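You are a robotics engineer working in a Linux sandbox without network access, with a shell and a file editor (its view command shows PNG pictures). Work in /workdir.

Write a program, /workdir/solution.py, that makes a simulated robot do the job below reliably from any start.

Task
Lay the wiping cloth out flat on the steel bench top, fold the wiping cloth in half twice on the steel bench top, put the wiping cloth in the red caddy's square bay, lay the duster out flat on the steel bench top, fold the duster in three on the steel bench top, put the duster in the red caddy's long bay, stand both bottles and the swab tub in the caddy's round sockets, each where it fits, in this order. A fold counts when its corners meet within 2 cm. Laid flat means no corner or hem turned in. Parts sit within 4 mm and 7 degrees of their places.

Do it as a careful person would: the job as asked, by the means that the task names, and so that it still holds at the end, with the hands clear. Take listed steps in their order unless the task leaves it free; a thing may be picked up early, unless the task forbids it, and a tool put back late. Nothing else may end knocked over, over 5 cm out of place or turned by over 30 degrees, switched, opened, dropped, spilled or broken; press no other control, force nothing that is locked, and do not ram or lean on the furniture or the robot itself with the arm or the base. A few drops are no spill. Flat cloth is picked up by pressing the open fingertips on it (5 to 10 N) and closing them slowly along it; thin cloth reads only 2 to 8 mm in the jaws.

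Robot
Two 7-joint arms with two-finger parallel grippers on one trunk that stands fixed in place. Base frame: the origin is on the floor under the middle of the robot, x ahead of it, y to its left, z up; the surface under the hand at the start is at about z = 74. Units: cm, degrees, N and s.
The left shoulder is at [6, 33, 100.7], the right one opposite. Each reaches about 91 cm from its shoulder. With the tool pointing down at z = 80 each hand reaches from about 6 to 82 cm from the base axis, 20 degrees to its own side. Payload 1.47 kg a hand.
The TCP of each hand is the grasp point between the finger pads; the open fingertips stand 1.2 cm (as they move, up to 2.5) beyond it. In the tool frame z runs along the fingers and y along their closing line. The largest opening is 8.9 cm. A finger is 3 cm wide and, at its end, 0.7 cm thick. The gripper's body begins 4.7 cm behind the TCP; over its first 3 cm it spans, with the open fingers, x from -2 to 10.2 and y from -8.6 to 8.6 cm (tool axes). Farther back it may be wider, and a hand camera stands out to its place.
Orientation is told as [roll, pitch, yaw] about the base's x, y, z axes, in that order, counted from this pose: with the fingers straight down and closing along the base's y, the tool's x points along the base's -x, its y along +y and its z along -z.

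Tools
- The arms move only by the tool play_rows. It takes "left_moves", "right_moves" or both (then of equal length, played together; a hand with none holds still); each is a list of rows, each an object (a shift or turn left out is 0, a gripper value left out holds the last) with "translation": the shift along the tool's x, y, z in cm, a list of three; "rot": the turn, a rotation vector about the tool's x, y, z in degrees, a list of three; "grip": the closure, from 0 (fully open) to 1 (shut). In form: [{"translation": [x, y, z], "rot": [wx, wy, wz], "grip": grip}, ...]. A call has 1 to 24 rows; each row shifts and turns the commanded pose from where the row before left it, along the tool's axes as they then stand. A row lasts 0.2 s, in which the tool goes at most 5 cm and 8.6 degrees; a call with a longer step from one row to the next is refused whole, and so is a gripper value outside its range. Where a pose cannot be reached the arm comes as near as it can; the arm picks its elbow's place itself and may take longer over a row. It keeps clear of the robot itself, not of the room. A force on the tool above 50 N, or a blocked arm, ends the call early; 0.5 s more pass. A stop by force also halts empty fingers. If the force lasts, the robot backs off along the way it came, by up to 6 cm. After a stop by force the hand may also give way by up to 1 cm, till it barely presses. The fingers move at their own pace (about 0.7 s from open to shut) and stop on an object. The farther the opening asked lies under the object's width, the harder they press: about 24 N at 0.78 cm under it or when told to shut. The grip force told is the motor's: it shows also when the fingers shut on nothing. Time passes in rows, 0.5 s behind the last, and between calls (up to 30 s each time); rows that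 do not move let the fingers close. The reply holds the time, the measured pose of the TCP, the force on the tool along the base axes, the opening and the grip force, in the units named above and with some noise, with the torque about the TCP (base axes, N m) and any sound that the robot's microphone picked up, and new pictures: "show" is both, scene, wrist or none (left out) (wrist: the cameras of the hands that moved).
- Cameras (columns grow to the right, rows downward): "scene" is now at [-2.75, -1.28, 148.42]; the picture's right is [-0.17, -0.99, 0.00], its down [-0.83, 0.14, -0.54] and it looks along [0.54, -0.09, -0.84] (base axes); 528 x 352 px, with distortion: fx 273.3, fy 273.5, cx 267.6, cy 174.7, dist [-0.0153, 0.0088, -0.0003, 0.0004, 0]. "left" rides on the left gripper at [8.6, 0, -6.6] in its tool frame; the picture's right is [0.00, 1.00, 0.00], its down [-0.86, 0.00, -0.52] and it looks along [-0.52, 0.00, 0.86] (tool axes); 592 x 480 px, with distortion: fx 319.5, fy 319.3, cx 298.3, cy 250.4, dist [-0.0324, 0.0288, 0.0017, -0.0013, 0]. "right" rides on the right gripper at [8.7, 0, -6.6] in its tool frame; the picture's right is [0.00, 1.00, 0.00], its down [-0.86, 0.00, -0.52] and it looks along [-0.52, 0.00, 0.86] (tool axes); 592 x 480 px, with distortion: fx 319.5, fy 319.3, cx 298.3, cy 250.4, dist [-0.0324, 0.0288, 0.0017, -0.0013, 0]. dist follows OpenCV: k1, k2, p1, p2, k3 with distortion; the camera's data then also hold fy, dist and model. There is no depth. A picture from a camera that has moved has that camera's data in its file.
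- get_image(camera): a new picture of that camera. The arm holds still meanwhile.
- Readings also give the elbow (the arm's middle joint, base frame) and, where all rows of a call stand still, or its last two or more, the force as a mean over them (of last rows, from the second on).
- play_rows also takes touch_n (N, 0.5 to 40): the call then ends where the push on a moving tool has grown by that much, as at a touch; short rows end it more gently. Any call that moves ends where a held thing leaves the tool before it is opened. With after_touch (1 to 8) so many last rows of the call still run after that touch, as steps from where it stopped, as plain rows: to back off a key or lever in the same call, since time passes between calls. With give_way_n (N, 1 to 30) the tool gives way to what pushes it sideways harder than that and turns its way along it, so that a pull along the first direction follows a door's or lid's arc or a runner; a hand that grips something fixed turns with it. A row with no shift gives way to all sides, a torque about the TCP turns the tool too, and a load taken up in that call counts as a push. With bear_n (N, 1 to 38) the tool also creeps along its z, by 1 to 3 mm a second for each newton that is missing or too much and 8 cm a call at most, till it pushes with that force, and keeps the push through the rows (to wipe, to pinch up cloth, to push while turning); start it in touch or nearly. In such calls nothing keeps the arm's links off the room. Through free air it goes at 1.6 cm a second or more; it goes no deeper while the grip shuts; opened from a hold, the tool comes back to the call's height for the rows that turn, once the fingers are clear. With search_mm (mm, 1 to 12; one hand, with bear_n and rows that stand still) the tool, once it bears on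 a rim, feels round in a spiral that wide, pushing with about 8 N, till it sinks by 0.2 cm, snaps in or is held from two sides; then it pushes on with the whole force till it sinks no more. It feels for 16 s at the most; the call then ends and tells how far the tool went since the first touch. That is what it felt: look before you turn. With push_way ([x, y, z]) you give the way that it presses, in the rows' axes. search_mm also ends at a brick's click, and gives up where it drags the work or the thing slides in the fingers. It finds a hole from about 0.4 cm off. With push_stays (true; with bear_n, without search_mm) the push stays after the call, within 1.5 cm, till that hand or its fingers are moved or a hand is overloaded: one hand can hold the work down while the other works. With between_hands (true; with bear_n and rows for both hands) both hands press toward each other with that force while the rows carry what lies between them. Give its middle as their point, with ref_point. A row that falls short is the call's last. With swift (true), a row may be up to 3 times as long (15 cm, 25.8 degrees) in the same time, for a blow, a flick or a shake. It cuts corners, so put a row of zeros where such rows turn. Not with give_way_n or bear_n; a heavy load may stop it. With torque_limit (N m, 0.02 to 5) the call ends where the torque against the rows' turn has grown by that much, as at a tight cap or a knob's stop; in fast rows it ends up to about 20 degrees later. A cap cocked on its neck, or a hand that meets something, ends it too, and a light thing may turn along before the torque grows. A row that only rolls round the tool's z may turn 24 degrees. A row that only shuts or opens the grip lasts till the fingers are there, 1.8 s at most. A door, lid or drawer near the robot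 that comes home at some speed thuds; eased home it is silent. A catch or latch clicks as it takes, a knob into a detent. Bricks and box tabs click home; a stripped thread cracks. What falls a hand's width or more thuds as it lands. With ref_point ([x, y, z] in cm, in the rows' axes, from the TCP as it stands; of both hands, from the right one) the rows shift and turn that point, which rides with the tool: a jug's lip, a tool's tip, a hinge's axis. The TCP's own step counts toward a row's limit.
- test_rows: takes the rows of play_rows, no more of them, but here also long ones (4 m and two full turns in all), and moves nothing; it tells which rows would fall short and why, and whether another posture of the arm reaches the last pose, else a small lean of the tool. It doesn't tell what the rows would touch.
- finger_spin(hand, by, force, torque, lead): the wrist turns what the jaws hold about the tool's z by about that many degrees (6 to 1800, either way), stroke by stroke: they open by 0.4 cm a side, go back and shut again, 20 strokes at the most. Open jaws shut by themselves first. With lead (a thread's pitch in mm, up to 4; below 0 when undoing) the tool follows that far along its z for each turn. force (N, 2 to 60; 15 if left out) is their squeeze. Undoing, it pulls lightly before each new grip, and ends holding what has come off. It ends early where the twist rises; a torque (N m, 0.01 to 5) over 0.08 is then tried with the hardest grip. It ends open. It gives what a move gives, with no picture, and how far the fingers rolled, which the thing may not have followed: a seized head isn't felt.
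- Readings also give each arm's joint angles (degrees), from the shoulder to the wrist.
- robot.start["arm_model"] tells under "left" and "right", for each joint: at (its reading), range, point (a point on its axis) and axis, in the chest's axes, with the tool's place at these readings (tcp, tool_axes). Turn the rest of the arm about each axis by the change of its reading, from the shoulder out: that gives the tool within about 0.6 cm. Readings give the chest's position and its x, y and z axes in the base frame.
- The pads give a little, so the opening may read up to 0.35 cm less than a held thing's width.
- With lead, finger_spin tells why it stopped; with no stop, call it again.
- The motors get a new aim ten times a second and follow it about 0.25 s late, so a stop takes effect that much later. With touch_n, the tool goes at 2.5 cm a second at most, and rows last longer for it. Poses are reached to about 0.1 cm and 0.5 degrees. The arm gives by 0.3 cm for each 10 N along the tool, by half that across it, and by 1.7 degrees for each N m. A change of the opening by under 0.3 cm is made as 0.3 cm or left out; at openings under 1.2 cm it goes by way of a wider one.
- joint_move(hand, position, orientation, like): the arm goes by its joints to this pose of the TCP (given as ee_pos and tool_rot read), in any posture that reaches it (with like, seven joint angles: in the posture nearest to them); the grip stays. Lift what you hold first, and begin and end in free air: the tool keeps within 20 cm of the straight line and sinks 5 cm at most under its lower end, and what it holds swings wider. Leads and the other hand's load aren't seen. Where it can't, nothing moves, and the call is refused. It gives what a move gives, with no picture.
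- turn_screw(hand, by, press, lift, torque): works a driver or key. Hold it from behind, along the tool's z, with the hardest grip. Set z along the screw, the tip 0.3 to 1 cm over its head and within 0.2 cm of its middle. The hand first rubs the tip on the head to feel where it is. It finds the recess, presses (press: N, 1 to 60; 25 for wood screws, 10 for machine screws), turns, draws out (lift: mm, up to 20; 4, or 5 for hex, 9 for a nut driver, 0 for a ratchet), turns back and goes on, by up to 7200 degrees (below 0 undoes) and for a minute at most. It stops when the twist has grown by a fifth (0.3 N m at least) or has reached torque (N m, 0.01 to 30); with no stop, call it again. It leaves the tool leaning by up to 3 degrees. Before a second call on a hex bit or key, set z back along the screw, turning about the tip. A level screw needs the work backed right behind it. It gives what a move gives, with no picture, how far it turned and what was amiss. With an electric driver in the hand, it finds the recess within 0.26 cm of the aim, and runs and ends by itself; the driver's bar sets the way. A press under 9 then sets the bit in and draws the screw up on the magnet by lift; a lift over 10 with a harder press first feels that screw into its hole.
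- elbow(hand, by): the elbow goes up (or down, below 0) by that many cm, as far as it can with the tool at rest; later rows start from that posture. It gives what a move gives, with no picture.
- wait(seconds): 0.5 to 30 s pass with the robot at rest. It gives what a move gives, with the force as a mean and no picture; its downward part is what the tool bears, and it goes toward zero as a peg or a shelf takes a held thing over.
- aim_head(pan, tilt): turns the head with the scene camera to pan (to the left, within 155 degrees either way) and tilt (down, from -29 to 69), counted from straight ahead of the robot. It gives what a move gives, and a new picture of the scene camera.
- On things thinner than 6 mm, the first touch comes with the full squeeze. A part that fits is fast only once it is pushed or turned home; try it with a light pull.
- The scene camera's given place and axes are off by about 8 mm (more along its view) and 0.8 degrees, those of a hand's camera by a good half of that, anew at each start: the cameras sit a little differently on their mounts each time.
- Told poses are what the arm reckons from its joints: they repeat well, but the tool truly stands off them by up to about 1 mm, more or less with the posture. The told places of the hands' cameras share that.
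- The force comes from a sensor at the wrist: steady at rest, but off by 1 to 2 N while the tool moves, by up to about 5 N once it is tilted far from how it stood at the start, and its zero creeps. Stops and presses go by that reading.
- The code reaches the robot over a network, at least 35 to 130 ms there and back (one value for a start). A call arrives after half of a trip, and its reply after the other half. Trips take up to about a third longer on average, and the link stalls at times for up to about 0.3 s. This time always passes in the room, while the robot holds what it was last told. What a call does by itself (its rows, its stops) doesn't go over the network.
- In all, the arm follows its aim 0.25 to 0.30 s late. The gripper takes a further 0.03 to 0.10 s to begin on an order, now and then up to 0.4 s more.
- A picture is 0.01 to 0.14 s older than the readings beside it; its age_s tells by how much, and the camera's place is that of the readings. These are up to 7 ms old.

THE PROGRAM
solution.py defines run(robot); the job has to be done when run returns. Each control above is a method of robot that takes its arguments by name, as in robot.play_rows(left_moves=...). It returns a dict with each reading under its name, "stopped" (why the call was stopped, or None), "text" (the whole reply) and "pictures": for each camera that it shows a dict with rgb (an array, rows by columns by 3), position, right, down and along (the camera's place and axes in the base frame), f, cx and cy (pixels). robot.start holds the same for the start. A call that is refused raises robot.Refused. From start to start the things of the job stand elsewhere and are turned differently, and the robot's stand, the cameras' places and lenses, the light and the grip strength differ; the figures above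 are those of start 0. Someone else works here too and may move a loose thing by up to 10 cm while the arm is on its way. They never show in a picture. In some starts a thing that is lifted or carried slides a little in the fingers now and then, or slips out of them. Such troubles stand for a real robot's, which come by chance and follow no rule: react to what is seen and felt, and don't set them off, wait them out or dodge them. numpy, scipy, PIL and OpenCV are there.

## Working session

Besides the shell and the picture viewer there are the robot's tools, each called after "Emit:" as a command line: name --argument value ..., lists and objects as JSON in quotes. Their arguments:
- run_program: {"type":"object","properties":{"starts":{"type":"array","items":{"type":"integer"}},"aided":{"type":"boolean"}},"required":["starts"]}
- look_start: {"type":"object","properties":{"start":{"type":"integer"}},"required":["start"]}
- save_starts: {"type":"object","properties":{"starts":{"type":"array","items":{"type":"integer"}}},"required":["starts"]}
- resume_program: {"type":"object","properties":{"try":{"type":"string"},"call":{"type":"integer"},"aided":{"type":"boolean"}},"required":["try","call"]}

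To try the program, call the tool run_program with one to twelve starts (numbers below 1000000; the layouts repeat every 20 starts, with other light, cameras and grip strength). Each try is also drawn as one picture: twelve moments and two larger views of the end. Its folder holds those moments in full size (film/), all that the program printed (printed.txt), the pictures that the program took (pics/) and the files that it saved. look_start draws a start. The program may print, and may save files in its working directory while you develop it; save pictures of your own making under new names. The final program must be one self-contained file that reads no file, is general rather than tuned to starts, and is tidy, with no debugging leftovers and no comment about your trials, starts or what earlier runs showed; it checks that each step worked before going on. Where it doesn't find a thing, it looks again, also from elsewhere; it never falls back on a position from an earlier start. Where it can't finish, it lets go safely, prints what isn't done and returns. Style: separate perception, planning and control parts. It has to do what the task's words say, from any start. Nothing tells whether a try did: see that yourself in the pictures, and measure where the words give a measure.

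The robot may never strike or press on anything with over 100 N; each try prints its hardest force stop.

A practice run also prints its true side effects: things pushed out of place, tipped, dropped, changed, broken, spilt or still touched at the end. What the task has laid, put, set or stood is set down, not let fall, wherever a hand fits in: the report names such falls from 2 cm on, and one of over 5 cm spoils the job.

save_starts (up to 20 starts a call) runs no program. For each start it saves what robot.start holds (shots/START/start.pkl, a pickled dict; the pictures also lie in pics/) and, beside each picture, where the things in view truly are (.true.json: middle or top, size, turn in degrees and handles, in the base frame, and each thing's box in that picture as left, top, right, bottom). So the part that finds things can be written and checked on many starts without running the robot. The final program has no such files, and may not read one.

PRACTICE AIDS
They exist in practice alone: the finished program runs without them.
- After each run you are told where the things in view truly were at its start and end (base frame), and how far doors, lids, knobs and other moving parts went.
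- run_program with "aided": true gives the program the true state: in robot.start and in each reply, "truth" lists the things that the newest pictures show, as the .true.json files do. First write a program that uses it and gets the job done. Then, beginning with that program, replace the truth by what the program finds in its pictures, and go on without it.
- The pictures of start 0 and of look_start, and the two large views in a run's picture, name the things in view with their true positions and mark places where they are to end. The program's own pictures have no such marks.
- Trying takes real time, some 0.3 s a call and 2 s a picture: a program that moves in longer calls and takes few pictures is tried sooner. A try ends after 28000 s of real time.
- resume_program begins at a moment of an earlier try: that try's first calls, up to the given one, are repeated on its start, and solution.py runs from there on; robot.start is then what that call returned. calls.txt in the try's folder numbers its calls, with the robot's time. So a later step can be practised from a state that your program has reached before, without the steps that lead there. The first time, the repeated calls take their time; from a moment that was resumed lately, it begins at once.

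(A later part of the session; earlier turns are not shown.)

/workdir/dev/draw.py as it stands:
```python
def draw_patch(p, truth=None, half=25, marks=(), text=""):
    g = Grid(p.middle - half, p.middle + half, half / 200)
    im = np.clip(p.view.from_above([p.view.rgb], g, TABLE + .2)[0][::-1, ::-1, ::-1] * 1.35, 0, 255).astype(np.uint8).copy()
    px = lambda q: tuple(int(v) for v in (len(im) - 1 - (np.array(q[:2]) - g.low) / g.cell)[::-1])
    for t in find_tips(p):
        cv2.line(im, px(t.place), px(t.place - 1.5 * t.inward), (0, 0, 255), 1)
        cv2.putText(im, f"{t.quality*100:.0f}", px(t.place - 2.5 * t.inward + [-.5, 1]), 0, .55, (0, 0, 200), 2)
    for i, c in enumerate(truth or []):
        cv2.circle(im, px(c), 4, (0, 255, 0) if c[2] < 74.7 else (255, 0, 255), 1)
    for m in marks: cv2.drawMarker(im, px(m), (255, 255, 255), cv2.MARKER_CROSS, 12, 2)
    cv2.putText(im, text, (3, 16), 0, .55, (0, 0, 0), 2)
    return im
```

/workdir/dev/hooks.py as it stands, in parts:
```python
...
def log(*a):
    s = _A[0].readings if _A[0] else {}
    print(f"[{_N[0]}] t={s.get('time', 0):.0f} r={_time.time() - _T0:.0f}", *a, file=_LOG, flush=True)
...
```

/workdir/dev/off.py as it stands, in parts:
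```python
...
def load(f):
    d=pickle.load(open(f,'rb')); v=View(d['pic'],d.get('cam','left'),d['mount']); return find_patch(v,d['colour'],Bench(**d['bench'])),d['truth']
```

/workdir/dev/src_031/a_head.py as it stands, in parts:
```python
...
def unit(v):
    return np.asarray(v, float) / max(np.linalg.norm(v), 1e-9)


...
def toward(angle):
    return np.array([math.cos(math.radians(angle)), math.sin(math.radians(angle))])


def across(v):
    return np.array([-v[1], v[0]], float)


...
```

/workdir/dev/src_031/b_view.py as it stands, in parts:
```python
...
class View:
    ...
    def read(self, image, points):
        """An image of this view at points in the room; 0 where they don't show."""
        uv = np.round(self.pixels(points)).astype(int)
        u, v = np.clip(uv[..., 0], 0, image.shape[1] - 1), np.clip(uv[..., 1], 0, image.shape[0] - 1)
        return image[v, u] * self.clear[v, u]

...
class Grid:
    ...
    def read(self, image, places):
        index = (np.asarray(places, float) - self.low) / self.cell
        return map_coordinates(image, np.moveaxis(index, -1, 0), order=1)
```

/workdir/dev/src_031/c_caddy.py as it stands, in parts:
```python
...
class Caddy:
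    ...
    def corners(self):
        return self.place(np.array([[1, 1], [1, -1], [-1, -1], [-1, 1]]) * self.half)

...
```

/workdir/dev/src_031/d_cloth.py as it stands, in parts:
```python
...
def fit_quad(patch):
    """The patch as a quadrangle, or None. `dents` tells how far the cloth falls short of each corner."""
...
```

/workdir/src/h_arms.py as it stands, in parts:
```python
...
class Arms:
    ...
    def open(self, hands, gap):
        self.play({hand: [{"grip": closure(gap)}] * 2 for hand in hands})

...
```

```bash
cd /workdir && cat dev/hooks.py; echo ------; cat dev/off.py; echo -----; cat dev/pick.py
```

```text
# ---- dev hooks
import time as _time, pickle as _pickle, os as _os, traceback as _tb
np.set_printoptions(precision=1, suppress=True, linewidth=200)
_LOG = open("log.txt", "w"); _T0 = _time.time(); _N = [0]; _A = [None]; _os.makedirs("dbg", exist_ok=True)
def log(*a):
    s = _A[0].readings if _A[0] else {}
    print(f"[{_N[0]}] t={s.get('time', 0):.0f} r={_time.time() - _T0:.0f}", *a, file=_LOG, flush=True)
def truth(name):
    for t in _A[0].readings.get("truth") or []:
        if t["name"] == name: return t
REAL_LIMIT = [3000]; VERBOSE = [0]
_call = Arms.call
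def _logged(self, tool, **k):
    if _time.time() - _T0 > REAL_LIMIT[0] + (150 if self.deadline == math.inf else 0): log("WATCHDOG"); raise OutOfTime("watchdog")
    _before = self.readings["time"]
    _A[0] = self; rep = _call(self, tool, **k); _N[0] += 1
    for cam, pic in rep.get("pictures", {}).items(): self.last_picture = pic
    extra = [l for l in rep["text"].split("\n") if not l.startswith(("left_", "right_", "time", "chest", "head")) and "joints allow" not in l]
    extra = [l for l in extra if not l.startswith(("hardest press", "stops so far"))]
    if tool == "joint_move" and (VERBOSE[0] or np.abs(np.array(k["like"]) - rep[k["hand"] + "_joint angles"]).max() > 30): log("joint_move", k["hand"], np.array(k["like"]), np.array(rep[k["hand"] + "_joint angles"]), f"{rep['time'] - _before:.1f}s out {self.elbow_out(k['hand']):.1f}")
    if "touch_n" in k and "as much as was asked;" in str(rep.get("stopped")): return rep
    if extra and tool not in ("get_image", "wait") and "bear_n" not in k: log("   !", " | ".join(extra)[:260])
    elif rep.get("stopped"): log("   ! stopped", rep["stopped"])
    return rep
Arms.call = _logged
def _after(cls, name, report):
    f = getattr(cls, name)
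    def g(self, *a, **k):
        r = f(self, *a, **k); report(self, r, *a, **k); return r
    setattr(cls, name, g)
def _before(cls, name, report=None):
    f = getattr(cls, name)
    def g(self, *a, **k):
        log(">", name, *(report(self, *a, **k) if report else ())); return f(self, *a, **k)
    setattr(cls, name, g)
def _tinit(self, *a): Exception.__init__(self, *a); log("RAISE", type(self).__name__, *a)
Trouble.__init__ = _tinit
def state(tag, hands=HANDS):
    a = _A[0]
    log(tag, *[f"| {h[0]} tip {a.pose(h).tip} yaw {a.pose(h).yaw:.0f} F {a.force(h)} w {a.opening(h)}" for h in hands])
_after(Arms, "follow", lambda s, r, wp, *a, **k: r and "touch_n" not in k and state("   follow: " + str(r)[:60] + " goal " + str({h: (p.tip, round(p.yaw)) for h, p in wp[-1].items()}), list(wp[0])))
_after(Arms, "pinch", lambda s, r, grips, *a, **k: log("pinched", a[:1], [s.opening(h) for h in grips]))
_after(Arms, "tauten", lambda s, r, *a: log(f"taut {r:.1f}", s.opening("left"), s.opening("right")))
_after(Arms, "feel_down", lambda s, r, hand, z, *a: log(f"felt {r - z:.2f} over the lowest", s.opening(hand)))
def corner_errors(t, q):
    C = np.array(t["own_corners"]); return np.array([np.hypot(*(q.corners - c[:2]).T).min() for c in C]), C[:, 2] - 74
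_LAST = {}
def _seen(self, p, *a, **k):
    t = truth(self.cloth.name) or {}; q = fit_quad(p)
    log("SEE", self.cloth.colour, f"area {p.area / self.cloth.side ** 2:.2f}", "open", t.get("lies_open"), "top", t.get("top_z"),
        f"sides {q.sides} dents {q.dents} wav {q.waviness:.1f} skew {q.skew:.1f}" if q else "", f"short {corner_errors(t, q)[0]}" if q and t and t.get("lies_open", 0) > .88 else "")
    _pickle.dump(dict(pic=self.arms.last_picture, cam=p.view.camera, mount=self.arms.mounts.get(p.view.camera), truth=t, colour=self.cloth.colour, bench=vars(self.place.bench)), open(f"dbg/{_N[0]:04d}.pkl", "wb"))
    _LAST.update(p=p, t=t, n=_N[0]); show()
_after(ClothWork, "see", _seen); _after(ClothWork, "see_from_right", _seen)
def show(marks=()):
    p, t = _LAST["p"], _LAST["t"]
    cv2.imwrite(f"dbg/{_LAST['n']:04d}.png", draw_patch(p, t.get("own_corners"), marks=marks, text=f"{_os.getcwd().split('start')[-1]}:{_LAST['n']} {t.get('lies_open')}"))
def _approached(self, r, grips, patch):
    show([g.xy for g in grips.values()])
    if not r: log("MOVED")
_after(ClothWork, "approach", _approached)
_after(Workplace, "survey", lambda s, r: _pickle.dump(dict(mounts=s.arms.mounts, bench=vars(s.bench), caddy=vars(s.caddy), containers={c.name: xy for c, xy in s.containers.items()}), open("dbg/survey.sv", "wb")))
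_after(Workplace, "caddy_has_moved", lambda s, r: r and log("CADDY MOVED", truth("caddy")))
_after(Workplace, "search", lambda s, r, c: log("searched", c.name[:3], r, truth(c.name)))
_after(ContainerWork, "is_seated", lambda s, r, c: log("SEATED" if r else "NOT SEATED", c.name[:3]))
_fold_error = fold_error
def fold_error(quad, length, width):
    r = _fold_error(quad, length, width); judge(f"{r:.2f}", "duster" if width < 10 else "wiping cloth"); return r
_after(ClothWork, "is_in_bay", lambda s, r, p: log("IN BAY" if r else "NOT IN BAY", s.place.caddy.beyond(s.cloth.bay, p.outline).max(0)))
_after(ClothWork, "lay_flat", lambda s, r: log("FLAT", s.cloth.colour, _LAST["t"] and (_LAST["t"].get("lies_open"), *corner_errors(_LAST["t"], r[1]))))
for _n in ("shake_loose", "put_down", "push", "fetch", "lay_in_bay", "nudge_into_bay"): _before(ClothWork, _n)
_before(ClothWork, "smooth", lambda s, p, strokes, poses: [f"{k.need:.1f}" for k in strokes.values()])
_before(ClothWork, "spread", lambda s, plan: (plan.nip.inset, "flip" * bool(plan.flip)))
for _n in ("transfer", "put_back", "stand_up"): _before(ContainerWork, _n, lambda s, c, *a: (c.name[:3],))
_before(Arms, "empty_hands"); _before(Workplace, "look_at_caddy")
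_fc = find_standing
def find_standing(view, container, bench, near=None):
    r = _fc(view, container, bench, near); t = truth(container.name)
    if _A[0] and _N[0] > 30 and np.allclose(_A[0].last_picture["position"], view.told_place):
        if r is None or t and apart(r.foot, t["centre"][:2]) > 0.4 or near is not None and apart(r.foot, near[:2]) > 0.7: log("  find", container.name[:3], r and r.foot, "expected", near, "true", t and (t["centre"], t["tilt"]))
        _pickle.dump(dict(pic=_A[0].last_picture, cam=view.camera, mount=_A[0].mounts.get(view.camera), truth=t, name=container.name, bench=vars(bench), near=near), open(f"dbg/c{_N[0]:04d}.pk", "wb"))
    return r
def guarded(f, *a, **k):
    try: return f(*a, **k)
    except Trouble as e: pass
    except OutOfTime: raise
    except Exception: log(_tb.format_exc())
def start_number():
    import re; return int(re.search(r"start(\d+)", _os.getcwd()).group(1))
def resumed(robot, run):
    arms = Arms(robot); _A[0] = arms; place = Workplace(arms)
    d = _pickle.load(open(f"/workdir/runs/{run}_start{start_number()}/dbg/survey.sv", "rb"))
    arms.mounts.update(d["mounts"]); place.bench = b = Bench(**d["bench"]); place.caddy = Caddy(**d["caddy"])
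    arms.lane = (b.right + 5, b.left - 3); place.centre = work_centre(b, place.caddy)
    return arms, place
whole_job = run
def run(robot):
    global _T0; _T0 = _time.time()
    try: guarded(main, robot)
    except OutOfTime: pass
    log("END")
def judge(tag, name):
    t = truth(name)
    if not t: return log("JUDGE", tag)
    C = np.array(t["own_corners"]); D = np.linalg.norm(C[:, None] - C[None], axis=2)
    if name == "duster":
        k = 0 if D[0, 1] > D[0, 3] else 1; C = np.roll(C, -k, 0); u = unit((C[1] - C[0] + C[2] - C[3])[:2]); v = across(u)
        log("JUDGE", tag, f"len {D[k, (k + 1) % 4]:.1f} {D[(k + 2) % 4, (k + 3) % 4]:.1f} across", np.abs([(C[3] - C[0])[:2] @ v, (C[2] - C[1])[:2] @ v]), "along", np.array([(C[3] - C[0])[:2] @ u, (C[2] - C[1])[:2] @ u]), "z", C[:, 2] - 74)
    else: log("JUDGE", tag, "pairs", np.array([D[0, 1], D[2, 3], D[0, 3], D[1, 2], D[0, 2], D[1, 3]]), "z", C[:, 2] - 74)
------
import sys,pickle,numpy as np,cv2,time,json,glob
sys.path.insert(0,'/workdir/dev'); from mont import mont
exec(''.join(open(f).read() for f in sorted(glob.glob('/workdir/src/*.py'))))
exec(open('/workdir/dev/draw.py').read())
np.set_printoptions(precision=1,suppress=True,linewidth=200)
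def load(f):
    d=pickle.load(open(f,'rb')); v=View(d['pic'],d.get('cam','left'),d['mount']); return find_patch(v,d['colour'],Bench(**d['bench'])),d['truth']
-----
import sys; exec(open('/workdir/dev/off.py').read())
# pick.py run cols size half s:n ...
run,cols,size,half=sys.argv[1],int(sys.argv[2]),int(sys.argv[3]),float(sys.argv[4]); ims=[]
for a in sys.argv[5:]:
  s,ns=a.split(':')
  for n in ns.split(','):
    d=pickle.load(open(f'/workdir/runs/{run}_start{s}/dbg/{int(n):04d}.pkl','rb')); v=View(d['pic'],d.get('cam','left'),d['mount']); t=d['truth']
    p=find_patch(v,d['colour'],Bench(**d['bench'])); m=p.box()[0]; g=Grid(m-half,m+half,2*half/size)
    im=v.from_above([v.rgb],g,74.5)[0][::-1,::-1,::-1][:size,:size]; ch=0 if d['colour']=='blue' else 2
    med=np.median(v.from_above([v.rgb],p.grid,74.5)[0][...,2-ch][p.inside>1]); im=np.clip((im[...,ch:ch+1]/med-1)*300+im/med*170,0,255).astype(np.uint8).copy()
    for i,c in enumerate(t.get('own_corners',[])):
        px=tuple(int(x) for x in (size-1-(np.array(c[:2])-g.low)/g.cell)[::-1]); cv2.circle(im,px,3,(0,0,255),1); cv2.putText(im,str(i),(px[0]+3,px[1]-3),0,.35,(0,0,255),1)
    cv2.putText(im,f'{s}:{n}',(2,14),0,.5,(0,255,0),1); ims.append(im)
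mont(ims,'/workdir/pics/m.png',cols,size,size)
```

```bash
cd /workdir && cat src/d_cloth.py; sed -n 1,400p runs/032_start40/log.txt | cut -c1-260 | sed -n 20,80p
```

```text
@dataclass
class Tip:
    """A point that stands out of a cloth's outline. `quality` tells how much it looks like a bare corner."""
    place: np.ndarray
    inward: np.ndarray
    index: int
    quality: float


@dataclass
class Patch:
    """A cloth as seen from above. The outline runs anticlockwise in even steps."""
    outline: np.ndarray
    area: float
    middle: np.ndarray
    whole: bool
    grid: Grid
    inside: np.ndarray
    creases: np.ndarray
    view: View

    def roughness(self, places):
        """The share of these places that shows a hem, fold or wrinkle."""
        return float(np.mean(self.grid.read(self.creases, places) > 0.09))

    def inner_places(self, depth):
        """Places on the cloth at least so far from its outline, or as far as there are any."""
        return self.grid.places(np.argwhere(self.inside > min(depth, 0.8 * self.inside.max()))[:, ::-1])

    def box(self):
        """Middle, direction of the longer side, length and width of the tightest rectangle."""
        middle, size, turn = cv2.minAreaRect(self.outline.astype(np.float32))
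        return np.array(middle), toward(turn if size[0] > size[1] else turn + 90), max(size), min(size)


OUTLINE_STEP = 0.15


def find_patch(view, colour, area, height=0.2):
    """The largest patch of a colour over an area (a Bench), or None."""
    grid = Grid(np.array([area.near, area.right]) - 4, np.array([area.far, area.left]) + 4, OUTLINE_STEP)
    mask, clear, shade = view.from_above([view.coloured(colour), view.clear, np.log(view.bright + 10)],
                                         grid, TABLE + height)
    mask = (cv2.GaussianBlur(mask, (0, 0), 0.8) > 0.5).astype(np.uint8)
    contours = cv2.findContours(cv2.morphologyEx(mask, cv2.MORPH_CLOSE, disc(2)),
                                cv2.RETR_EXTERNAL, cv2.CHAIN_APPROX_NONE)[0]
    contour = max(contours, key=cv2.contourArea, default=None)
    if contour is None or cv2.contourArea(contour) * grid.cell ** 2 < 45:
        return None
    inside = cv2.drawContours(np.zeros_like(mask), [contour], 0, 1, -1)
    depth = cv2.distanceTransform(inside, cv2.DIST_L2, 3)
    outline = even_outline(grid.places(contour[:, 0]))
    shade = cv2.GaussianBlur(shade, (0, 0), 1.3)
    creases = np.hypot(*np.gradient(shade)) / grid.cell * 0.5 * (depth > 4)
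    return Patch(outline=outline, area=float(cv2.contourArea(outline.astype(np.float32))),
                 middle=grid.places(np.argwhere(inside).mean(0)[::-1]),
                 whole=bool(clear[cv2.dilate(inside, disc(2)) > 0].min() > 0.5),
                 grid=grid, inside=depth * grid.cell, creases=creases, view=view)


def even_outline(points):
    """A closed line through the middles of a patch's outer cells, moved out onto its border and evenly spaced."""
    if cv2.contourArea(points.astype(np.float32), oriented=True) < 0:
        points = points[::-1]
    points = (np.roll(points, 1, 0) + 2 * points + np.roll(points, -1, 0)) / 4
    along = np.roll(points, -2, 0) - np.roll(points, 2, 0)
    points = points + 0.45 * OUTLINE_STEP * along[:, ::-1] * [1, -1] / np.maximum(np.hypot(*along.T), 1e-6)[:, None]
    return resampled(points)


def resampled(points, count=None):
    """Evenly spaced points on a closed line: so many, or else OUTLINE_STEP apart."""
    closed = np.vstack([points, points[:1]])
    length = np.concatenate([[0], np.cumsum(np.hypot(*np.diff(closed, axis=0).T))])
    stops = np.linspace(0, length[-1], count or round(length[-1] / OUTLINE_STEP), endpoint=False)
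    return np.column_stack([np.interp(stops, length, closed[:, i]) for i in (0, 1)])


def fit_line(points):
    """A point on the best line, its direction from the first point to the last, and the points' scatter."""
    middle = points.mean(0)
    _, spread, axes = np.linalg.svd(points - middle, full_matrices=False)
    return middle, axes[0] * np.sign(axes[0] @ (points[-1] - points[0]) + 1e-9), spread[1] / math.sqrt(len(points))


def crossing(first, second):
    (p, u), (q, v) = first[:2], second[:2]
    slant = across(u) @ v
    return p + u * (across(q - p) @ v) / slant if abs(slant) > 0.05 else (p + q) / 2


def find_tips(patch):
    """The points that stand out of the outline, best first."""
    line, count = patch.outline, len(patch.outline)
    reach = round(2.2 / OUTLINE_STEP)
    before, after = np.roll(line, reach, 0) - line, np.roll(line, -reach, 0) - line
    opening = np.degrees(np.arctan2(after[:, 0] * before[:, 1] - after[:, 1] * before[:, 0],
                                    (after * before).sum(1))) % 360
    tips = []
    for i in np.argsort(opening):
        if opening[i] > 150:
            break
        if opening[i] > opening[np.arange(i - reach, i + reach + 1) % count].min():
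            continue
        arms = [fit_line(line[(i + way * np.arange(4, 27)) % count]) for way in (1, -1)]
        inward = unit(after[i] / apart(after[i], 0) + before[i] / apart(before[i], 0))
        angle = math.degrees(math.acos(np.clip(arms[0][1] @ arms[1][1], -1, 1)))
        blunt = apart(crossing(*arms), line[i])
        fan = np.array([line[i] + r * toward(heading(inward) + a) for r in np.arange(1.2, 5.5, 0.3)
                        for a in np.linspace(-0.35, 0.35, 9) * min(angle, 100)])
        corner_like = math.exp(-((angle - 88) / 28) ** 2 - (blunt / 0.9) ** 2 - ((arms[0][2] + arms[1][2]) / 0.22) ** 2)
        quality = corner_like * (1 - 0.6 * min(1.0, 2.5 * patch.roughness(fan))) + 0.002 * (150 - opening[i])
        tips.append(Tip(line[i], inward, int(i), quality))
    return sorted(tips, key=lambda tip: -tip.quality)


@dataclass
class Quad:
    """Four straight sides fitted to an outline; the corners run anticlockwise."""
    corners: np.ndarray
    dents: np.ndarray
    waviness: float

    @property
    def sides(self):
        return np.hypot(*(np.roll(self.corners, -1, 0) - self.corners).T)

    @property
    def middle(self):
        return self.corners.mean(0)

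    @property
    def skew(self):
        return abs(apart(self.corners[0], self.corners[2]) - apart(self.corners[1], self.corners[3]))


def fit_quad(patch):
    """The patch as a quadrangle, or None. `dents` tells how far the cloth falls short of each corner."""
    middle, along, length, width = patch.box()
    if patch.area < 0.75 * length * width:
        return None
    corners = middle + (np.array([[1, 1], [-1, 1], [-1, -1], [1, -1]]) * [length / 2, width / 2]) @ [along, across(along)]
    for band in (3.0, 1.2):
        lines, waviness = [], 0.0
        for a, b in zip(corners, np.roll(corners, -1, 0)):
            share = (patch.outline - a) @ (b - a) / apart(a, b) ** 2
            near = np.abs((patch.outline - a) @ across(unit(b - a))) < band
            points = patch.outline[near & (share > 0.17) & (share < 0.83)]
            if len(points) < 0.4 * apart(a, b) / OUTLINE_STEP:
                return None
            lines.append(fit_line(points))
            waviness = max(waviness, np.abs((points - lines[-1][0]) @ across(lines[-1][1])).max())
        corners = np.array([crossing(lines[k - 1], lines[k]) for k in range(4)])
    dents = np.array([max(0.0, ((patch.outline - corner) @ unit(corners.mean(0) - corner)).min()) for corner in corners])
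    return Quad(corners, dents, float(waviness))


def quad_tips(patch, quad):
    """The tips of a cloth that lies almost open."""
    tips = []
    for k, (corner, dent) in enumerate(zip(quad.corners, quad.dents)):
        arms = [unit(quad.corners[(k + way) % 4] - corner) for way in (1, -1)]
        inward = unit(arms[0] + arms[1])
        place = corner + max(dent - 0.2, 0) * inward
        fan = [place + r * toward(heading(inward) + a) for r in np.arange(1.2, 5.5, 0.3) for a in range(-30, 31, 10)]
        quality = math.exp(-dent / 2.5 - 4 * abs(arms[0] @ arms[1])) * (1 - 0.6 * min(1.0, 2.5 * patch.roughness(fan)))
        tips.append(Tip(place, inward, int(np.hypot(*(patch.outline - place).T).argmin()), quality))
    return tips


def lies_as_seen(patch, view, colour, spot):
    """Whether a close view of a spot agrees with the patch."""
    along = np.roll(patch.outline, -6, 0) - np.roll(patch.outline, 6, 0)
    inward = along[:, ::-1] * [-1, 1] / np.maximum(np.hypot(*along.T), 1e-6)[:, None]
    near = np.hypot(*(patch.outline - spot).T) < 12
    mask, agreed = view.coloured(colour), []
    for depth in (1.3, -2.0):
        places = (patch.outline + depth * inward)[near]
        places = places[(patch.grid.read(patch.inside, places) > 0.8) == (depth > 0)]
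        points = np.column_stack([places, np.full(len(places), TABLE + 0.3)])
        agreed += list(((view.read(mask, points) > 0) == (depth > 0))[view.read(view.clear, points)])
    return len(agreed) < 20 or np.mean(agreed) > 0.8
[115] t=233 r=476 pinched (20.0,) [0.92, 0.4]
[126] t=254 r=535 SEE blue area 0.26 open 0.27 top 76.1 sides [16.3 14.3 14.9 15.5] dents [0.3 0.4 0.  0.5] wav 0.1 skew 0.9 
[126] t=254 r=535 JUDGE 1.79 pairs [2.1 1.4 1.  1.5 2.3 1.8] z [0.1 0.1 0.4 0.3]
[126] t=254 r=535 LIP Nip(inset=1.7, gap=5.0, force=14.0, shift=0.0, tilt=3.0) bench
[126] t=254 r=535 > lay_in_bay
[134] t=273 r=609 pinched (14.0,) [0.99, 0.44]
[146] t=306 r=709 SEE blue area 0.26 open 0.26 top 76.0 sides [15.8 14.2 14.9 15.7] dents [0.7 0.1 0.  0.3] wav 0.2 skew 0.3 
[146] t=306 r=709 JUDGE 1.09 pairs [0.8 1.5 1.2 0.9 1.2 1.8] z [0.1 0.3 0.8 0.5]
[146] t=306 r=709 LIP Nip(inset=0.6, gap=3.6, force=12.0, shift=0.6, tilt=8.0) bench
[146] t=306 r=709 > lay_in_bay
[154] t=320 r=749 pinched (12.0,) [0.4, 0.44]
[166] t=351 r=932 SEE blue area 0.27 open 0.26 top 77.1 sides [15.6 15.6 16.2 14.7] dents [0.3 0.4 0.3 1.3] wav 0.6 skew 1.5 
[166] t=351 r=932 JUDGE 1.64 pairs [3.5 2.1 1.4 0.6 3.5 2.1] z [0.1 0.2 0.6 0.3]
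[166] t=351 r=932 LIP Nip(inset=1.0, gap=4.0, force=8.0, shift=2.0, tilt=6.0) bay
[166] t=351 r=932 > lay_in_bay
[174] t=365 r=962 pinched (8.0,) [0.55, 0.4]
[187] t=395 r=1033 SEE blue area 0.26 open 0.27 top 77.2 sides [15.7 14.7 14.8 15.4] dents [1.  0.6 0.4 0.9] wav 0.2 skew 0.4 
[187] t=395 r=1033 JUDGE 1.07 pairs [1.3 1.7 0.9 0.8 2.  1.2] z [0.5 0.7 1.3 0.9]
[187] t=395 r=1033 IN BAY [-1.2 -1.3]
[187] t=395 r=1033 END
```

```bash
cd /workdir && cat > dev/layers.py <<'EOF'
import sys,re; exec(open('/workdir/dev/off.py').read())
# layers.py run: true corners in the lay frame, for each JUDGE of the blue
for run in sys.argv[1:]:
  for d in sorted(glob.glob(f'/workdir/runs/{run}_start*')):
    L=open(d+'/log.txt').read().split('\n'); last=''
    for l in L:
        if 'pinched' in l: last=l.split('pinched')[1]
        if 'LIP' in l: last=''
        m=re.match(r'\[(\d+)\].*JUDGE ([\d.]+) pairs',l)
        if not m: continue
        n=int(m[1])
        try: p,t=load(f'{d}/dbg/{n:04d}.pkl')
        except Exception as e: continue
        q=fit_quad(p); C=np.array(t['own_corners'])
        if q is None: continue
        s=max((unit(q.corners[(k+1)%4]-q.corners[k]+q.corners[(k+2)%4]-q.corners[(k+3)%4]) for k in range(4)),key=lambda w:w@toward(20)); 
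        u=s; v=across(u); rel=lambda x:np.array([(x[:2]-q.middle)@u,(x[:2]-q.middle)@v])
        half=p.area/29.7**2>.38
        if half:
            o=sorted(range(4),key=lambda i:(rel(C[i])[0]>0,C[i,2]))
        else: o=np.argsort(C[:,2])
        print(d.split('/')[-1][:3],d.split('start')[-1],n,'H' if half else 'Q',m[2],' '.join(f"{i}:({rel(C[i])[0]:5.1f},{rel(C[i])[1]:5.1f},{C[i,2]-74:.1f})" for i in o),last)
EOF
python3 dev/layers.py 031 032 > /tmp/l.txt; grep ' H ' /tmp/l.txt; echo; grep ' Q ' /tmp/l.txt
```

```text
032 40 91 H 0.54 1:(-14.3,  6.9,0.1) 0:(-15.2,  7.5,0.3) 3:( 14.2,  7.6,0.4) 2:( 15.0,  7.0,0.5)  (8.0,) [0.24, 0.24]
032 41 161 H 0.86 2:(-15.3,  6.9,0.1) 3:(-14.1,  7.0,2.0) 1:( 13.0,  5.7,0.1) 0:( 14.9,  7.7,0.3)  (8.0,) [0.25, 0.25]
032 42 105 H 0.59 1:(-14.3,  6.8,0.1) 0:(-14.9,  7.7,0.3) 2:( 15.1,  6.6,0.1) 3:( 14.6,  7.3,0.1)  (8.0,) [0.25, 0.25]
032 43 110 H 0.58 1:(-14.3,  7.0,0.1) 0:(-15.2,  7.6,0.3) 3:( 14.3,  7.4,0.2) 2:( 15.0,  6.6,0.5)  (8.0,) [0.24, 0.24]
032 43 232 H 0.66 0:(-15.0,  6.9,0.1) 3:(-14.7,  2.6,0.1) 2:( 13.8,  5.0,0.2) 1:( 14.2,  7.5,0.9)  (8.0,) [0.24, 0.24]
032 44 100 H 0.60 1:(-14.3,  7.0,0.2) 0:(-15.0,  7.8,0.5) 2:( 15.2,  7.1,0.2) 3:( 14.5,  7.6,0.2)  (8.0,) [0.23, 0.23]
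032 44 223 H 0.90 2:(-15.2,  5.3,0.1) 1:(-14.5,  7.0,0.7) 3:( 13.8,  7.2,0.1) 0:( 14.7,  7.8,0.9)  (8.0,) [0.23, 0.23]
032 45 141 H 0.70 0:(-14.6,  7.5,0.1) 1:(-14.2,  7.1,0.1) 3:( 14.3,  7.3,0.3) 2:( 15.0,  6.7,0.5)  (8.0,) [0.25, 0.25]
032 46 138 H 0.81 0:(-14.2,  7.8,0.2) 1:(-11.6,  6.4,1.6) 3:( 14.4,  6.2,0.2) 2:( 14.0,  5.5,0.8)  (8.0,) [0.2, 0.24]
032 47 92 H 0.90 1:(-14.9,  6.7,0.1) 0:(-15.6,  7.4,0.3) 3:( 14.0,  7.7,0.2) 2:( 14.7,  7.1,0.3)  (8.0,) [0.25, 0.25]
032 48 118 H 0.69 1:(-14.1,  6.7,0.1) 0:(-14.9,  7.7,0.3) 2:( 15.0,  6.0,1.7) 3:( 14.4,  7.2,1.8)  (8.0,) [0.26, 0.26]
032 49 136 H 0.69 1:(-14.6,  7.2,0.1) 0:(-15.2,  7.6,0.4) 2:( 14.8,  6.6,1.2) 3:( 14.3,  7.3,1.3)  (8.0,) [0.29, 0.25]
032 51 104 H 1.54 1:(-14.3,  6.1,0.1) 0:(-15.1,  7.3,0.4) 3:( 14.2,  7.4,0.3) 2:( 15.2,  6.9,0.6)  (8.0,) [0.24, 0.24]
032 58 168 H 0.41 2:(-15.1,  7.0,0.1) 3:(-14.3,  7.2,1.3) 0:( 15.0,  7.2,0.1) 1:( 11.8,  4.4,0.2)  (8.0,) [0.23, 0.23]

032 40 126 Q 1.79 0:(  5.4,  7.2,0.1) 1:(  7.3,  6.3,0.1) 3:(  6.3,  7.8,0.3) 2:(  7.7,  7.7,0.4)  (20.0,) [0.92, 0.4]
032 40 146 Q 1.09 0:(  6.8,  6.8,0.1) 1:(  7.5,  6.5,0.3) 3:(  6.3,  7.9,0.5) 2:(  7.7,  7.2,0.8)  (14.0,) [0.99, 0.44]
032 40 166 Q 1.64 0:(  4.6,  8.3,0.1) 1:(  7.5,  6.3,0.2) 3:(  5.7,  7.5,0.3) 2:(  7.7,  6.7,0.6)  (12.0,) [0.4, 0.44]
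032 40 187 Q 1.07 0:(  6.8,  7.8,0.5) 1:(  7.8,  7.0,0.7) 3:(  6.6,  7.0,0.9) 2:(  8.2,  6.6,1.3)  (8.0,) [0.55, 0.4]
032 42 139 Q 1.65 0:(  6.0,  8.0,0.1) 1:(  7.4,  6.8,0.1) 2:(  7.6,  7.1,0.2) 3:(  7.7,  6.6,0.3)  (20.0,) [0.4, 0.36]
032 42 159 Q 1.52 0:(  5.4,  8.1,0.1) 1:(  7.4,  7.0,0.1) 2:(  7.5,  7.2,0.2) 3:(  7.1,  7.3,0.5)  (8.0,) [0.65, 0.61]
032 42 179 Q 0.59 0:(  7.3,  7.3,0.5) 1:(  7.5,  7.2,0.7) 2:(  7.7,  7.0,0.7) 3:(  6.8,  7.3,0.9)  (14.0,) [0.83, 0.65]
032 43 145 Q 4.95 0:(  5.5,  8.1,0.1) 1:(  8.7,  4.4,0.1) 2:(  9.1,  5.6,0.1) 3:(  5.4,  8.1,0.3)  (20.0,) [1.12, 0.37]
032 43 265 Q 1.40 0:(  5.8,  7.9,0.1) 2:(  6.8,  7.6,0.1) 1:(  6.7,  7.8,0.2) 3:(  7.0,  4.8,0.3)  (20.0,) [0.48, 1.09]
032 43 287 Q 2.98 0:(  6.5,  8.6,0.1) 2:(  6.9,  6.6,0.1) 1:(  6.8,  6.7,0.3) 3:(  7.2,  4.5,0.3)  (14.0,) [0.48, 0.48]
032 43 308 Q 2.82 0:(  5.8,  8.4,0.5) 1:(  5.5,  7.3,0.7) 2:(  9.7,  2.3,3.5) 3:(  9.2,  0.3,4.0)  (12.0,) [1.12, 0.41]
032 44 135 Q 0.83 0:(  6.6,  7.8,0.1) 1:(  7.3,  6.5,0.1) 2:(  7.4,  7.9,0.2) 3:(  7.3,  7.5,0.4)  (20.0,) [0.37, 0.48]
032 44 259 Q 1.64 0:(  7.4,  8.3,0.1) 1:(  3.8,  6.0,0.1) 2:(  7.5,  5.2,0.1) 3:(  7.8,  5.5,0.2)  (20.0,) [0.37, 0.32]
032 44 280 Q 3.36 1:(  2.9,  7.3,0.1) 2:(  8.3,  3.3,0.1) 0:(  6.5,  8.8,0.2) 3:(  8.2,  4.0,0.9)  (12.0,) [0.23, 0.32]
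032 44 301 Q 1.54 0:(  8.1,  7.4,0.5) 1:(  5.5,  5.1,0.5) 2:(  6.7,  1.9,0.5) 3:(  7.7,  3.1,1.4)  (8.0,) [0.23, 0.37]
032 45 160 Q 1.39 0:(  5.6,  8.0,0.1) 2:(  7.3,  7.4,1.1) 3:(  6.6,  7.7,1.4) 1:(  5.1,  6.5,1.5)  (17.0,) [0.48, 0.36]
032 45 179 Q 1.06 0:(  5.4,  8.1,0.1) 1:(  7.1,  6.6,0.3) 2:(  7.2,  7.4,0.6) 3:(  6.6,  7.8,0.7)  (8.0,) [0.56, 0.45]
032 45 199 Q 0.46 0:(  7.1,  7.1,0.1) 1:(  7.2,  6.7,1.1) 2:(  6.3,  7.5,1.3) 3:(  5.7,  7.5,1.3)  (14.0,) [0.39, 0.31]
032 45 219 Q 1.11 0:(  8.0,  6.9,0.6) 1:(  8.3,  6.3,1.4) 3:(  5.6,  6.7,1.4) 2:(  5.5,  7.3,1.5)  (12.0,) [0.31, 0.25]
032 46 172 Q 1.72 0:(  5.6,  7.5,0.1) 1:(  8.1,  6.1,0.1) 3:(  6.1,  6.8,0.5) 2:(  6.3,  7.3,1.8)  (20.0,) [0.72, 0.56]
032 46 192 Q 2.09 0:(  6.4,  7.4,0.1) 1:(  7.9,  6.3,0.1) 3:(  4.7,  7.1,0.7) 2:(  4.7,  8.3,1.8)  (14.0,) [0.44, 0.44]
032 46 212 Q 2.63 0:(  6.3,  7.6,0.1) 1:(  8.0,  6.6,0.1) 3:(  4.8,  6.3,0.7) 2:(  4.7,  8.1,1.9)  (12.0,) [0.52, 0.16]
032 46 231 Q 3.24 0:(  7.4,  7.0,0.5) 1:(  8.5,  6.0,0.5) 3:(  4.7,  6.6,1.1) 2:(  5.1,  7.9,2.1)  (8.0,) [0.44, 0.2]
032 47 112 Q 1.35 0:(  6.2,  8.0,0.1) 1:(  7.0,  6.8,0.1) 2:(  7.3,  7.5,0.5) 3:(  6.6,  7.6,0.6)  (17.0,) [0.47, 0.36]
032 47 133 Q 1.58 0:(  6.0,  7.9,0.1) 1:(  6.5,  7.2,0.2) 2:(  7.0,  7.3,0.6) 3:(  6.6,  7.5,0.7)  (12.0,) [0.55, 0.44]
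032 47 152 Q 3.65 0:(  5.0,  8.1,0.1) 3:(  5.1,  7.3,0.1) 1:(  8.0,  1.8,0.2) 2:(  8.6,  2.9,1.1)  (8.0,) [1.04, 0.44]
032 47 171 Q 3.95 3:(  5.0,  6.3,0.8) 1:(  9.3,  3.4,2.2) 0:(  5.1,  8.0,2.3) 2:(  9.0,  1.4,3.3)  (14.0,) [0.29, 0.76]
032 48 167 Q 1.97 0:(  5.2,  8.0,0.1) 1:(  5.7,  7.3,0.1) 2:(  8.0,  6.2,0.1) 3:(  6.9,  7.6,0.5)  (24.0,) [0.38, 0.38]
032 49 171 Q 1.46 0:(  5.5,  7.9,0.1) 3:(  7.9,  5.6,0.1) 1:(  7.5,  5.8,0.2) 2:(  7.0,  7.4,1.3)  (20.0,) [0.47, 0.44]
032 49 192 Q 1.14 0:(  6.4,  7.7,0.1) 1:(  8.2,  5.7,0.1) 3:(  7.4,  6.0,0.4) 2:(  6.9,  7.4,1.1)  (14.0,) [0.4, 0.61]
032 49 213 Q 0.47 0:(  7.2,  7.2,0.5) 1:(  8.3,  6.1,0.8) 2:(  7.7,  7.4,1.3) 3:(  7.3,  7.0,1.3)  (12.0,) [0.32, 0.44]
032 51 154 Q 3.68 0:(  4.7,  8.6,0.1) 1:(  6.2,  4.1,0.1) 3:(  5.9,  7.6,0.6) 2:(  8.6,  6.3,0.8)  (24.0,) [0.36, 0.32]
032 58 206 Q 0.90 3:(  3.5,  6.3,0.1) 2:(  7.1,  7.5,0.5) 1:(  5.5,  5.1,0.7) 0:(  7.3,  7.2,1.7)  (20.0,) [0.76, 0.43]
032 58 225 Q 1.93 3:(  3.9,  5.1,0.1) 1:(  6.4,  3.9,0.6) 2:(  7.8,  6.2,0.6) 0:(  5.4,  8.1,0.9)  (14.0,) [0.4, 1.06]
032 58 245 Q 2.76 3:(  3.9,  5.4,0.1) 1:(  6.5,  3.5,0.5) 2:(  8.1,  6.1,1.2) 0:(  5.0,  8.4,1.3)  (12.0,) [0.26, 0.33]
032 58 266 Q 3.34 0:(  4.8,  8.8,0.5) 3:(  6.0,  4.6,0.5) 1:(  7.1,  2.9,0.9) 2:(  8.8,  5.7,1.2)  (8.0,) [0.23, 0.4]
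```

```bash
cd /workdir && python3 dev/pick.py 032 4 380 11 40:126,187 42:139,179 44:135 47:112 45:160,219 46:172 49:171,213 43:145; grep -h "pinched (1[0-9]\|pinched (2[0-9]" runs/03[01]_*/log.txt | cut -d' ' -f4- | sort | uniq | head -70
```

```text
pinched (11.0,) [0.28, 0.85]
pinched (13.0,) [0.23, 0.32]
pinched (13.0,) [0.24, 0.36]
pinched (13.0,) [0.24, 0.37]
pinched (13.0,) [0.27, 0.37]
pinched (13.0,) [0.44, 0.33]
pinched (13.0,) [0.44, 0.35]
pinched (13.0,) [0.44, 0.36]
pinched (13.0,) [0.47, 0.36]
pinched (13.0,) [0.48, 0.31]
pinched (13.0,) [0.48, 0.35]
pinched (13.0,) [0.56, 0.27]
pinched (13.0,) [0.92, 0.36]
pinched (14.0,) [0.32]
pinched (14.0,) [0.4]
pinched (14.0,) [0.53]
pinched (14.0,) [0.77]
pinched (14.0,) [0.99]
pinched (14.0,) [1.08]
pinched (17.0,) [0.36, 0.44]
pinched (17.0,) [0.41, 0.44]
pinched (17.0,) [0.44, 0.37]
pinched (17.0,) [0.44, 0.59]
pinched (17.0,) [0.59, 0.35]
pinched (17.0,) [0.65, 0.32]
pinched (17.0,) [0.68, 0.44]
pinched (17.0,) [1.12, 0.48]
pinched (20.0,) [0.48, 0.32]
pinched (20.0,) [0.48, 0.4]
pinched (22.0,) [0.92]
pinched (24.0,) [0.44, 0.32]
```

View /workdir/pics/m.png

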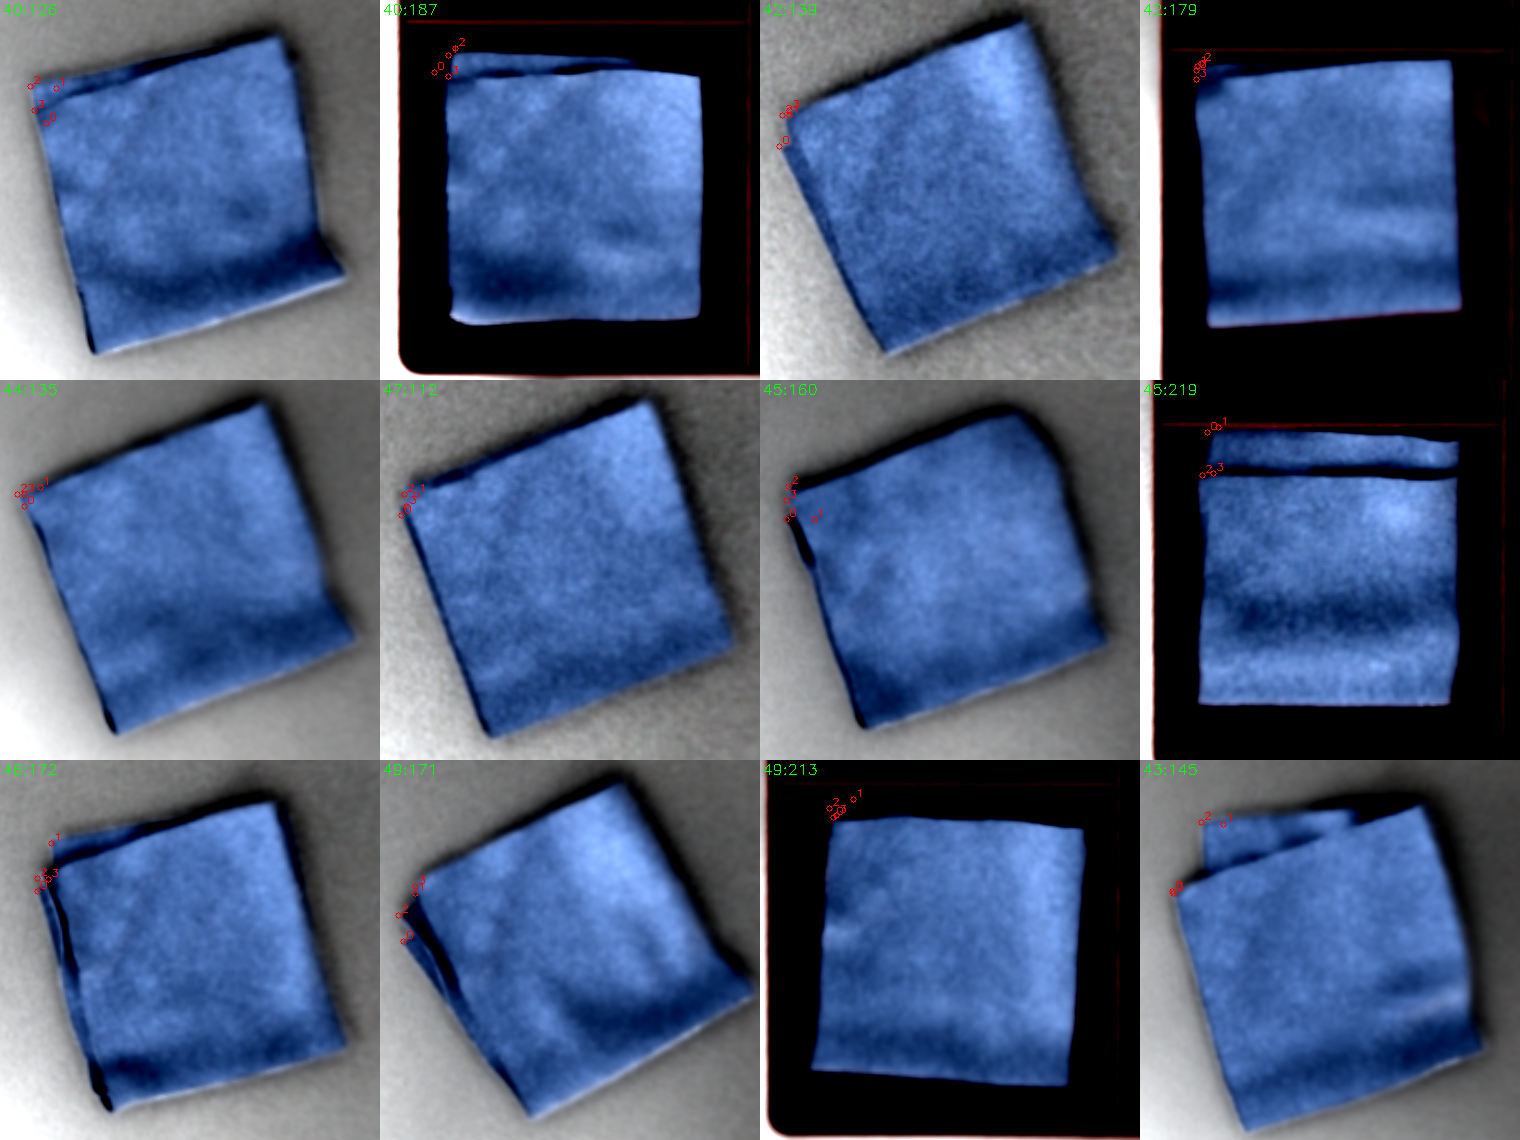

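```bash
cd /workdir && grep -n "RIDGE_NIPS = " -A2 dev/src_031/*.py dev/src_029/*.py; diff <(sed -n '/def take_by_line/,/def see_folded/p;/class WipingClothWork/,/class DusterWork/p' dev/src_031/j_cloth.py) <(sed -n '/def take_by_line/,/def see_folded/p;/class WipingClothWork/,/class DusterWork/p' src/j_cloth.py); diff <(sed -n '/def _onto_cloth/,/def hold_cloth/p' dev/src_031/h_arms.py) <(sed -n '/def _onto_cloth/,/def hold_cloth/p' src/h_arms.py); python3 dev/layers.py 030 | cut -c1-170
```

```text
dev/src_031/g_clothplan.py:27:RIDGE_NIPS = {1: (Nip(2.5, 4.5, 7.0), Nip(2.5, 4.5, 9.0), Nip(3.0, 5.0, 11.0)),
dev/src_031/g_clothplan.py-28-              2: (Nip(2.5, 5.0, 13.0), Nip(2.5, 4.6, 17.0), Nip(2.5, 5.4, 20.0), Nip(2.5, 5.0, 24.0))}
dev/src_031/g_clothplan.py-29-LAY_HEADING = 20.0
13,14c13,15
<                 low, high = (0.09, 0.8) if layers == 1 else (0.35, 2.0)
<                 if all(low < arms.opening(hand) < high for hand in HANDS):
---
>                 least = {"left": 0.35, "right": 0.27} if layers == 2 else dict.fromkeys(HANDS, 0.09)
>                 most = 0.8 if layers == 1 and nip is RIDGE_NIPS[1][0] else 2.0
>                 if all(least[hand] < arms.opening(hand) < most for hand in HANDS):
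030 40 88 H 0.50 1:(-14.3,  7.0,0.1) 0:(-15.0,  7.5,0.3) 3:( 14.7,  7.6,0.2) 2:( 15.0,  6.7,0.3)  (7.0,) [0.24, 0.24]
030 40 138 Q 1.56 0:(  6.5,  8.0,0.1) 1:(  7.3,  7.1,0.3) 2:(  7.2,  7.3,0.6) 3:(  7.3,  7.6,0.8)  (20.0,) [0.48, 0.4]
030 40 234 H 0.63 1:(-14.6,  6.6,0.1) 0:(-14.8,  7.1,1.1) 2:( 14.7,  7.0,0.3) 3:( 14.3,  7.5,0.3)  (7.0,) [0.24, 0.24]
030 40 269 Q 0.94 0:(  5.8,  7.7,0.1) 1:(  7.0,  6.7,0.3) 2:(  6.9,  7.5,0.7) 3:(  7.2,  7.3,0.7)  (17.0,) [0.44, 0.59]
030 40 433 H 0.39 1:(-14.6,  6.8,1.2) 2:(-14.7,  7.3,1.3) 0:( 14.8,  6.4,0.1) 3:( 14.7,  7.0,1.0)  (7.0,) [0.24, 0.24]
030 40 468 Q 1.43 1:(  7.2,  6.9,0.1) 0:(  7.2,  7.0,0.2) 2:(  5.5,  7.9,0.9) 3:(  7.4,  7.0,1.4)  (17.0,) [0.68, 0.44]
030 40 487 Q 0.94 1:(  4.1,  5.5,0.5) 2:(  3.1,  7.1,0.5) 0:(  7.1,  5.2,0.8) 3:(  7.7,  6.0,0.9)  (14.0,) [0.77]
030 42 111 H 0.62 1:(-14.4,  7.3,0.1) 0:(-14.8,  7.8,0.3) 2:( 14.9,  7.1,0.6) 3:( 14.7,  7.4,0.7)  (7.0,) [0.25, 0.25]
030 42 130 Q 0.79 0:(  6.4,  7.6,0.1) 1:(  6.9,  7.0,0.2) 2:(  7.5,  7.4,0.9) 3:(  7.7,  7.3,0.9)  (13.0,) [0.47, 0.36]
030 42 149 Q 1.20 0:(  6.7,  7.8,0.5) 1:(  7.5,  6.7,0.6) 3:(  6.7,  6.8,0.9) 2:(  8.0,  6.2,1.1)  (14.0,) [0.32]
030 43 128 H 0.62 1:(-14.7,  7.2,0.1) 0:(-14.9,  7.8,0.2) 3:( 13.6,  6.7,0.3) 2:( 15.0,  6.9,0.5)  (7.0,) [0.24, 0.24]
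030 43 163 Q 3.02 0:(  4.6,  8.9,0.1) 1:(  7.4,  6.9,0.1) 3:(  6.9,  5.5,0.4) 2:(  7.6,  6.9,0.9)  (17.0,) [0.44, 0.37]
030 43 237 H 0.57 0:(-14.9,  7.5,0.1) 3:(-10.2, -1.0,0.3) 1:( 13.9,  7.5,0.1) 2:( 14.2,  7.1,0.1)  (7.0,) [0.24, 0.24]
030 43 272 Q 3.16 2:(  7.7,  5.8,0.1) 0:(  5.1,  8.5,0.2) 1:(  6.2,  5.4,0.5) 3:(  6.0,  3.1,0.8)  (17.0,) [0.41, 0.44]
030 43 421 H 0.52 1:(-12.3,  4.5,0.1) 0:(-14.7,  7.1,1.0) 3:( 14.6,  7.4,0.1) 2:( 15.0,  6.6,0.4)  (7.0,) [0.24, 0.24]
030 43 455 Q 2.37 0:(  5.5,  7.8,0.1) 3:(  5.8,  7.4,0.1) 1:(  7.5,  5.0,1.3) 2:(  7.2,  5.9,2.1)  (17.0,) [1.12, 0.48]
030 44 89 H 0.54 1:(-14.1,  6.8,0.1) 0:(-15.0,  7.7,0.3) 2:( 15.2,  7.2,0.1) 3:( 14.4,  7.4,0.2)  (7.0,) [0.23, 0.23]
030 44 124 Q 0.72 0:(  6.3,  7.4,0.1) 1:(  6.9,  6.5,0.2) 2:(  7.2,  8.0,0.4) 3:(  7.4,  7.6,0.4)  (17.0,) [0.44, 0.37]
030 44 144 Q 1.01 0:(  2.4,  8.3,0.5) 3:(  6.6,  5.6,0.9) 2:(  7.7,  7.1,1.1) 1:(  4.3,  7.1,1.7)  (14.0,) [0.53]
030 46 104 H 0.88 1:(-14.4,  6.8,0.1) 0:(-15.4,  7.5,0.2) 3:( 14.2,  6.7,0.4) 2:( 14.5,  4.9,1.7)  (7.0,) [0.24, 0.24]
030 46 123 Q 2.52 0:(  6.0,  7.3,0.1) 1:(  7.9,  5.6,0.1) 3:(  6.5,  7.5,0.5) 2:(  8.1,  6.6,1.3)  (13.0,) [0.92, 0.36]
030 49 112 H 0.96 1:(-14.5,  7.0,0.1) 0:(-15.1,  7.6,0.3) 3:( 13.6,  6.8,0.1) 2:( 14.9,  4.6,1.2)  (7.0,) [0.25, 0.25]
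030 49 132 Q 1.13 0:(  6.4,  7.7,0.1) 1:(  7.3,  6.9,0.3) 2:(  7.5,  7.5,0.8) 3:(  6.3,  7.6,0.8)  (13.0,) [0.44, 0.36]
030 49 152 Q 3.15 0:(  6.1,  8.2,0.5) 1:(  7.8,  6.7,0.6) 3:(  6.6,  6.5,1.3) 2:(  8.4,  6.2,1.4)  (14.0,) [0.4]
030 51 121 H 0.84 1:(-14.5,  6.7,0.1) 0:(-14.9,  7.6,0.3) 3:( 14.6,  7.2,0.1) 2:( 15.3,  6.7,0.3)  (7.0,) [0.24, 0.24]
030 51 156 Q 2.48 0:(  6.6,  7.5,0.1) 3:(  4.8,  7.8,0.1) 1:(  8.1,  5.7,0.3) 2:(  8.7,  5.9,1.2)  (17.0,) [0.36, 0.44]
030 51 282 H 0.66 0:(-14.5,  7.2,0.1) 3:(-13.8,  7.2,1.6) 1:( 14.7,  6.7,0.1) 2:( 14.7,  7.4,0.6)  (7.0,) [0.24, 0.24]
```

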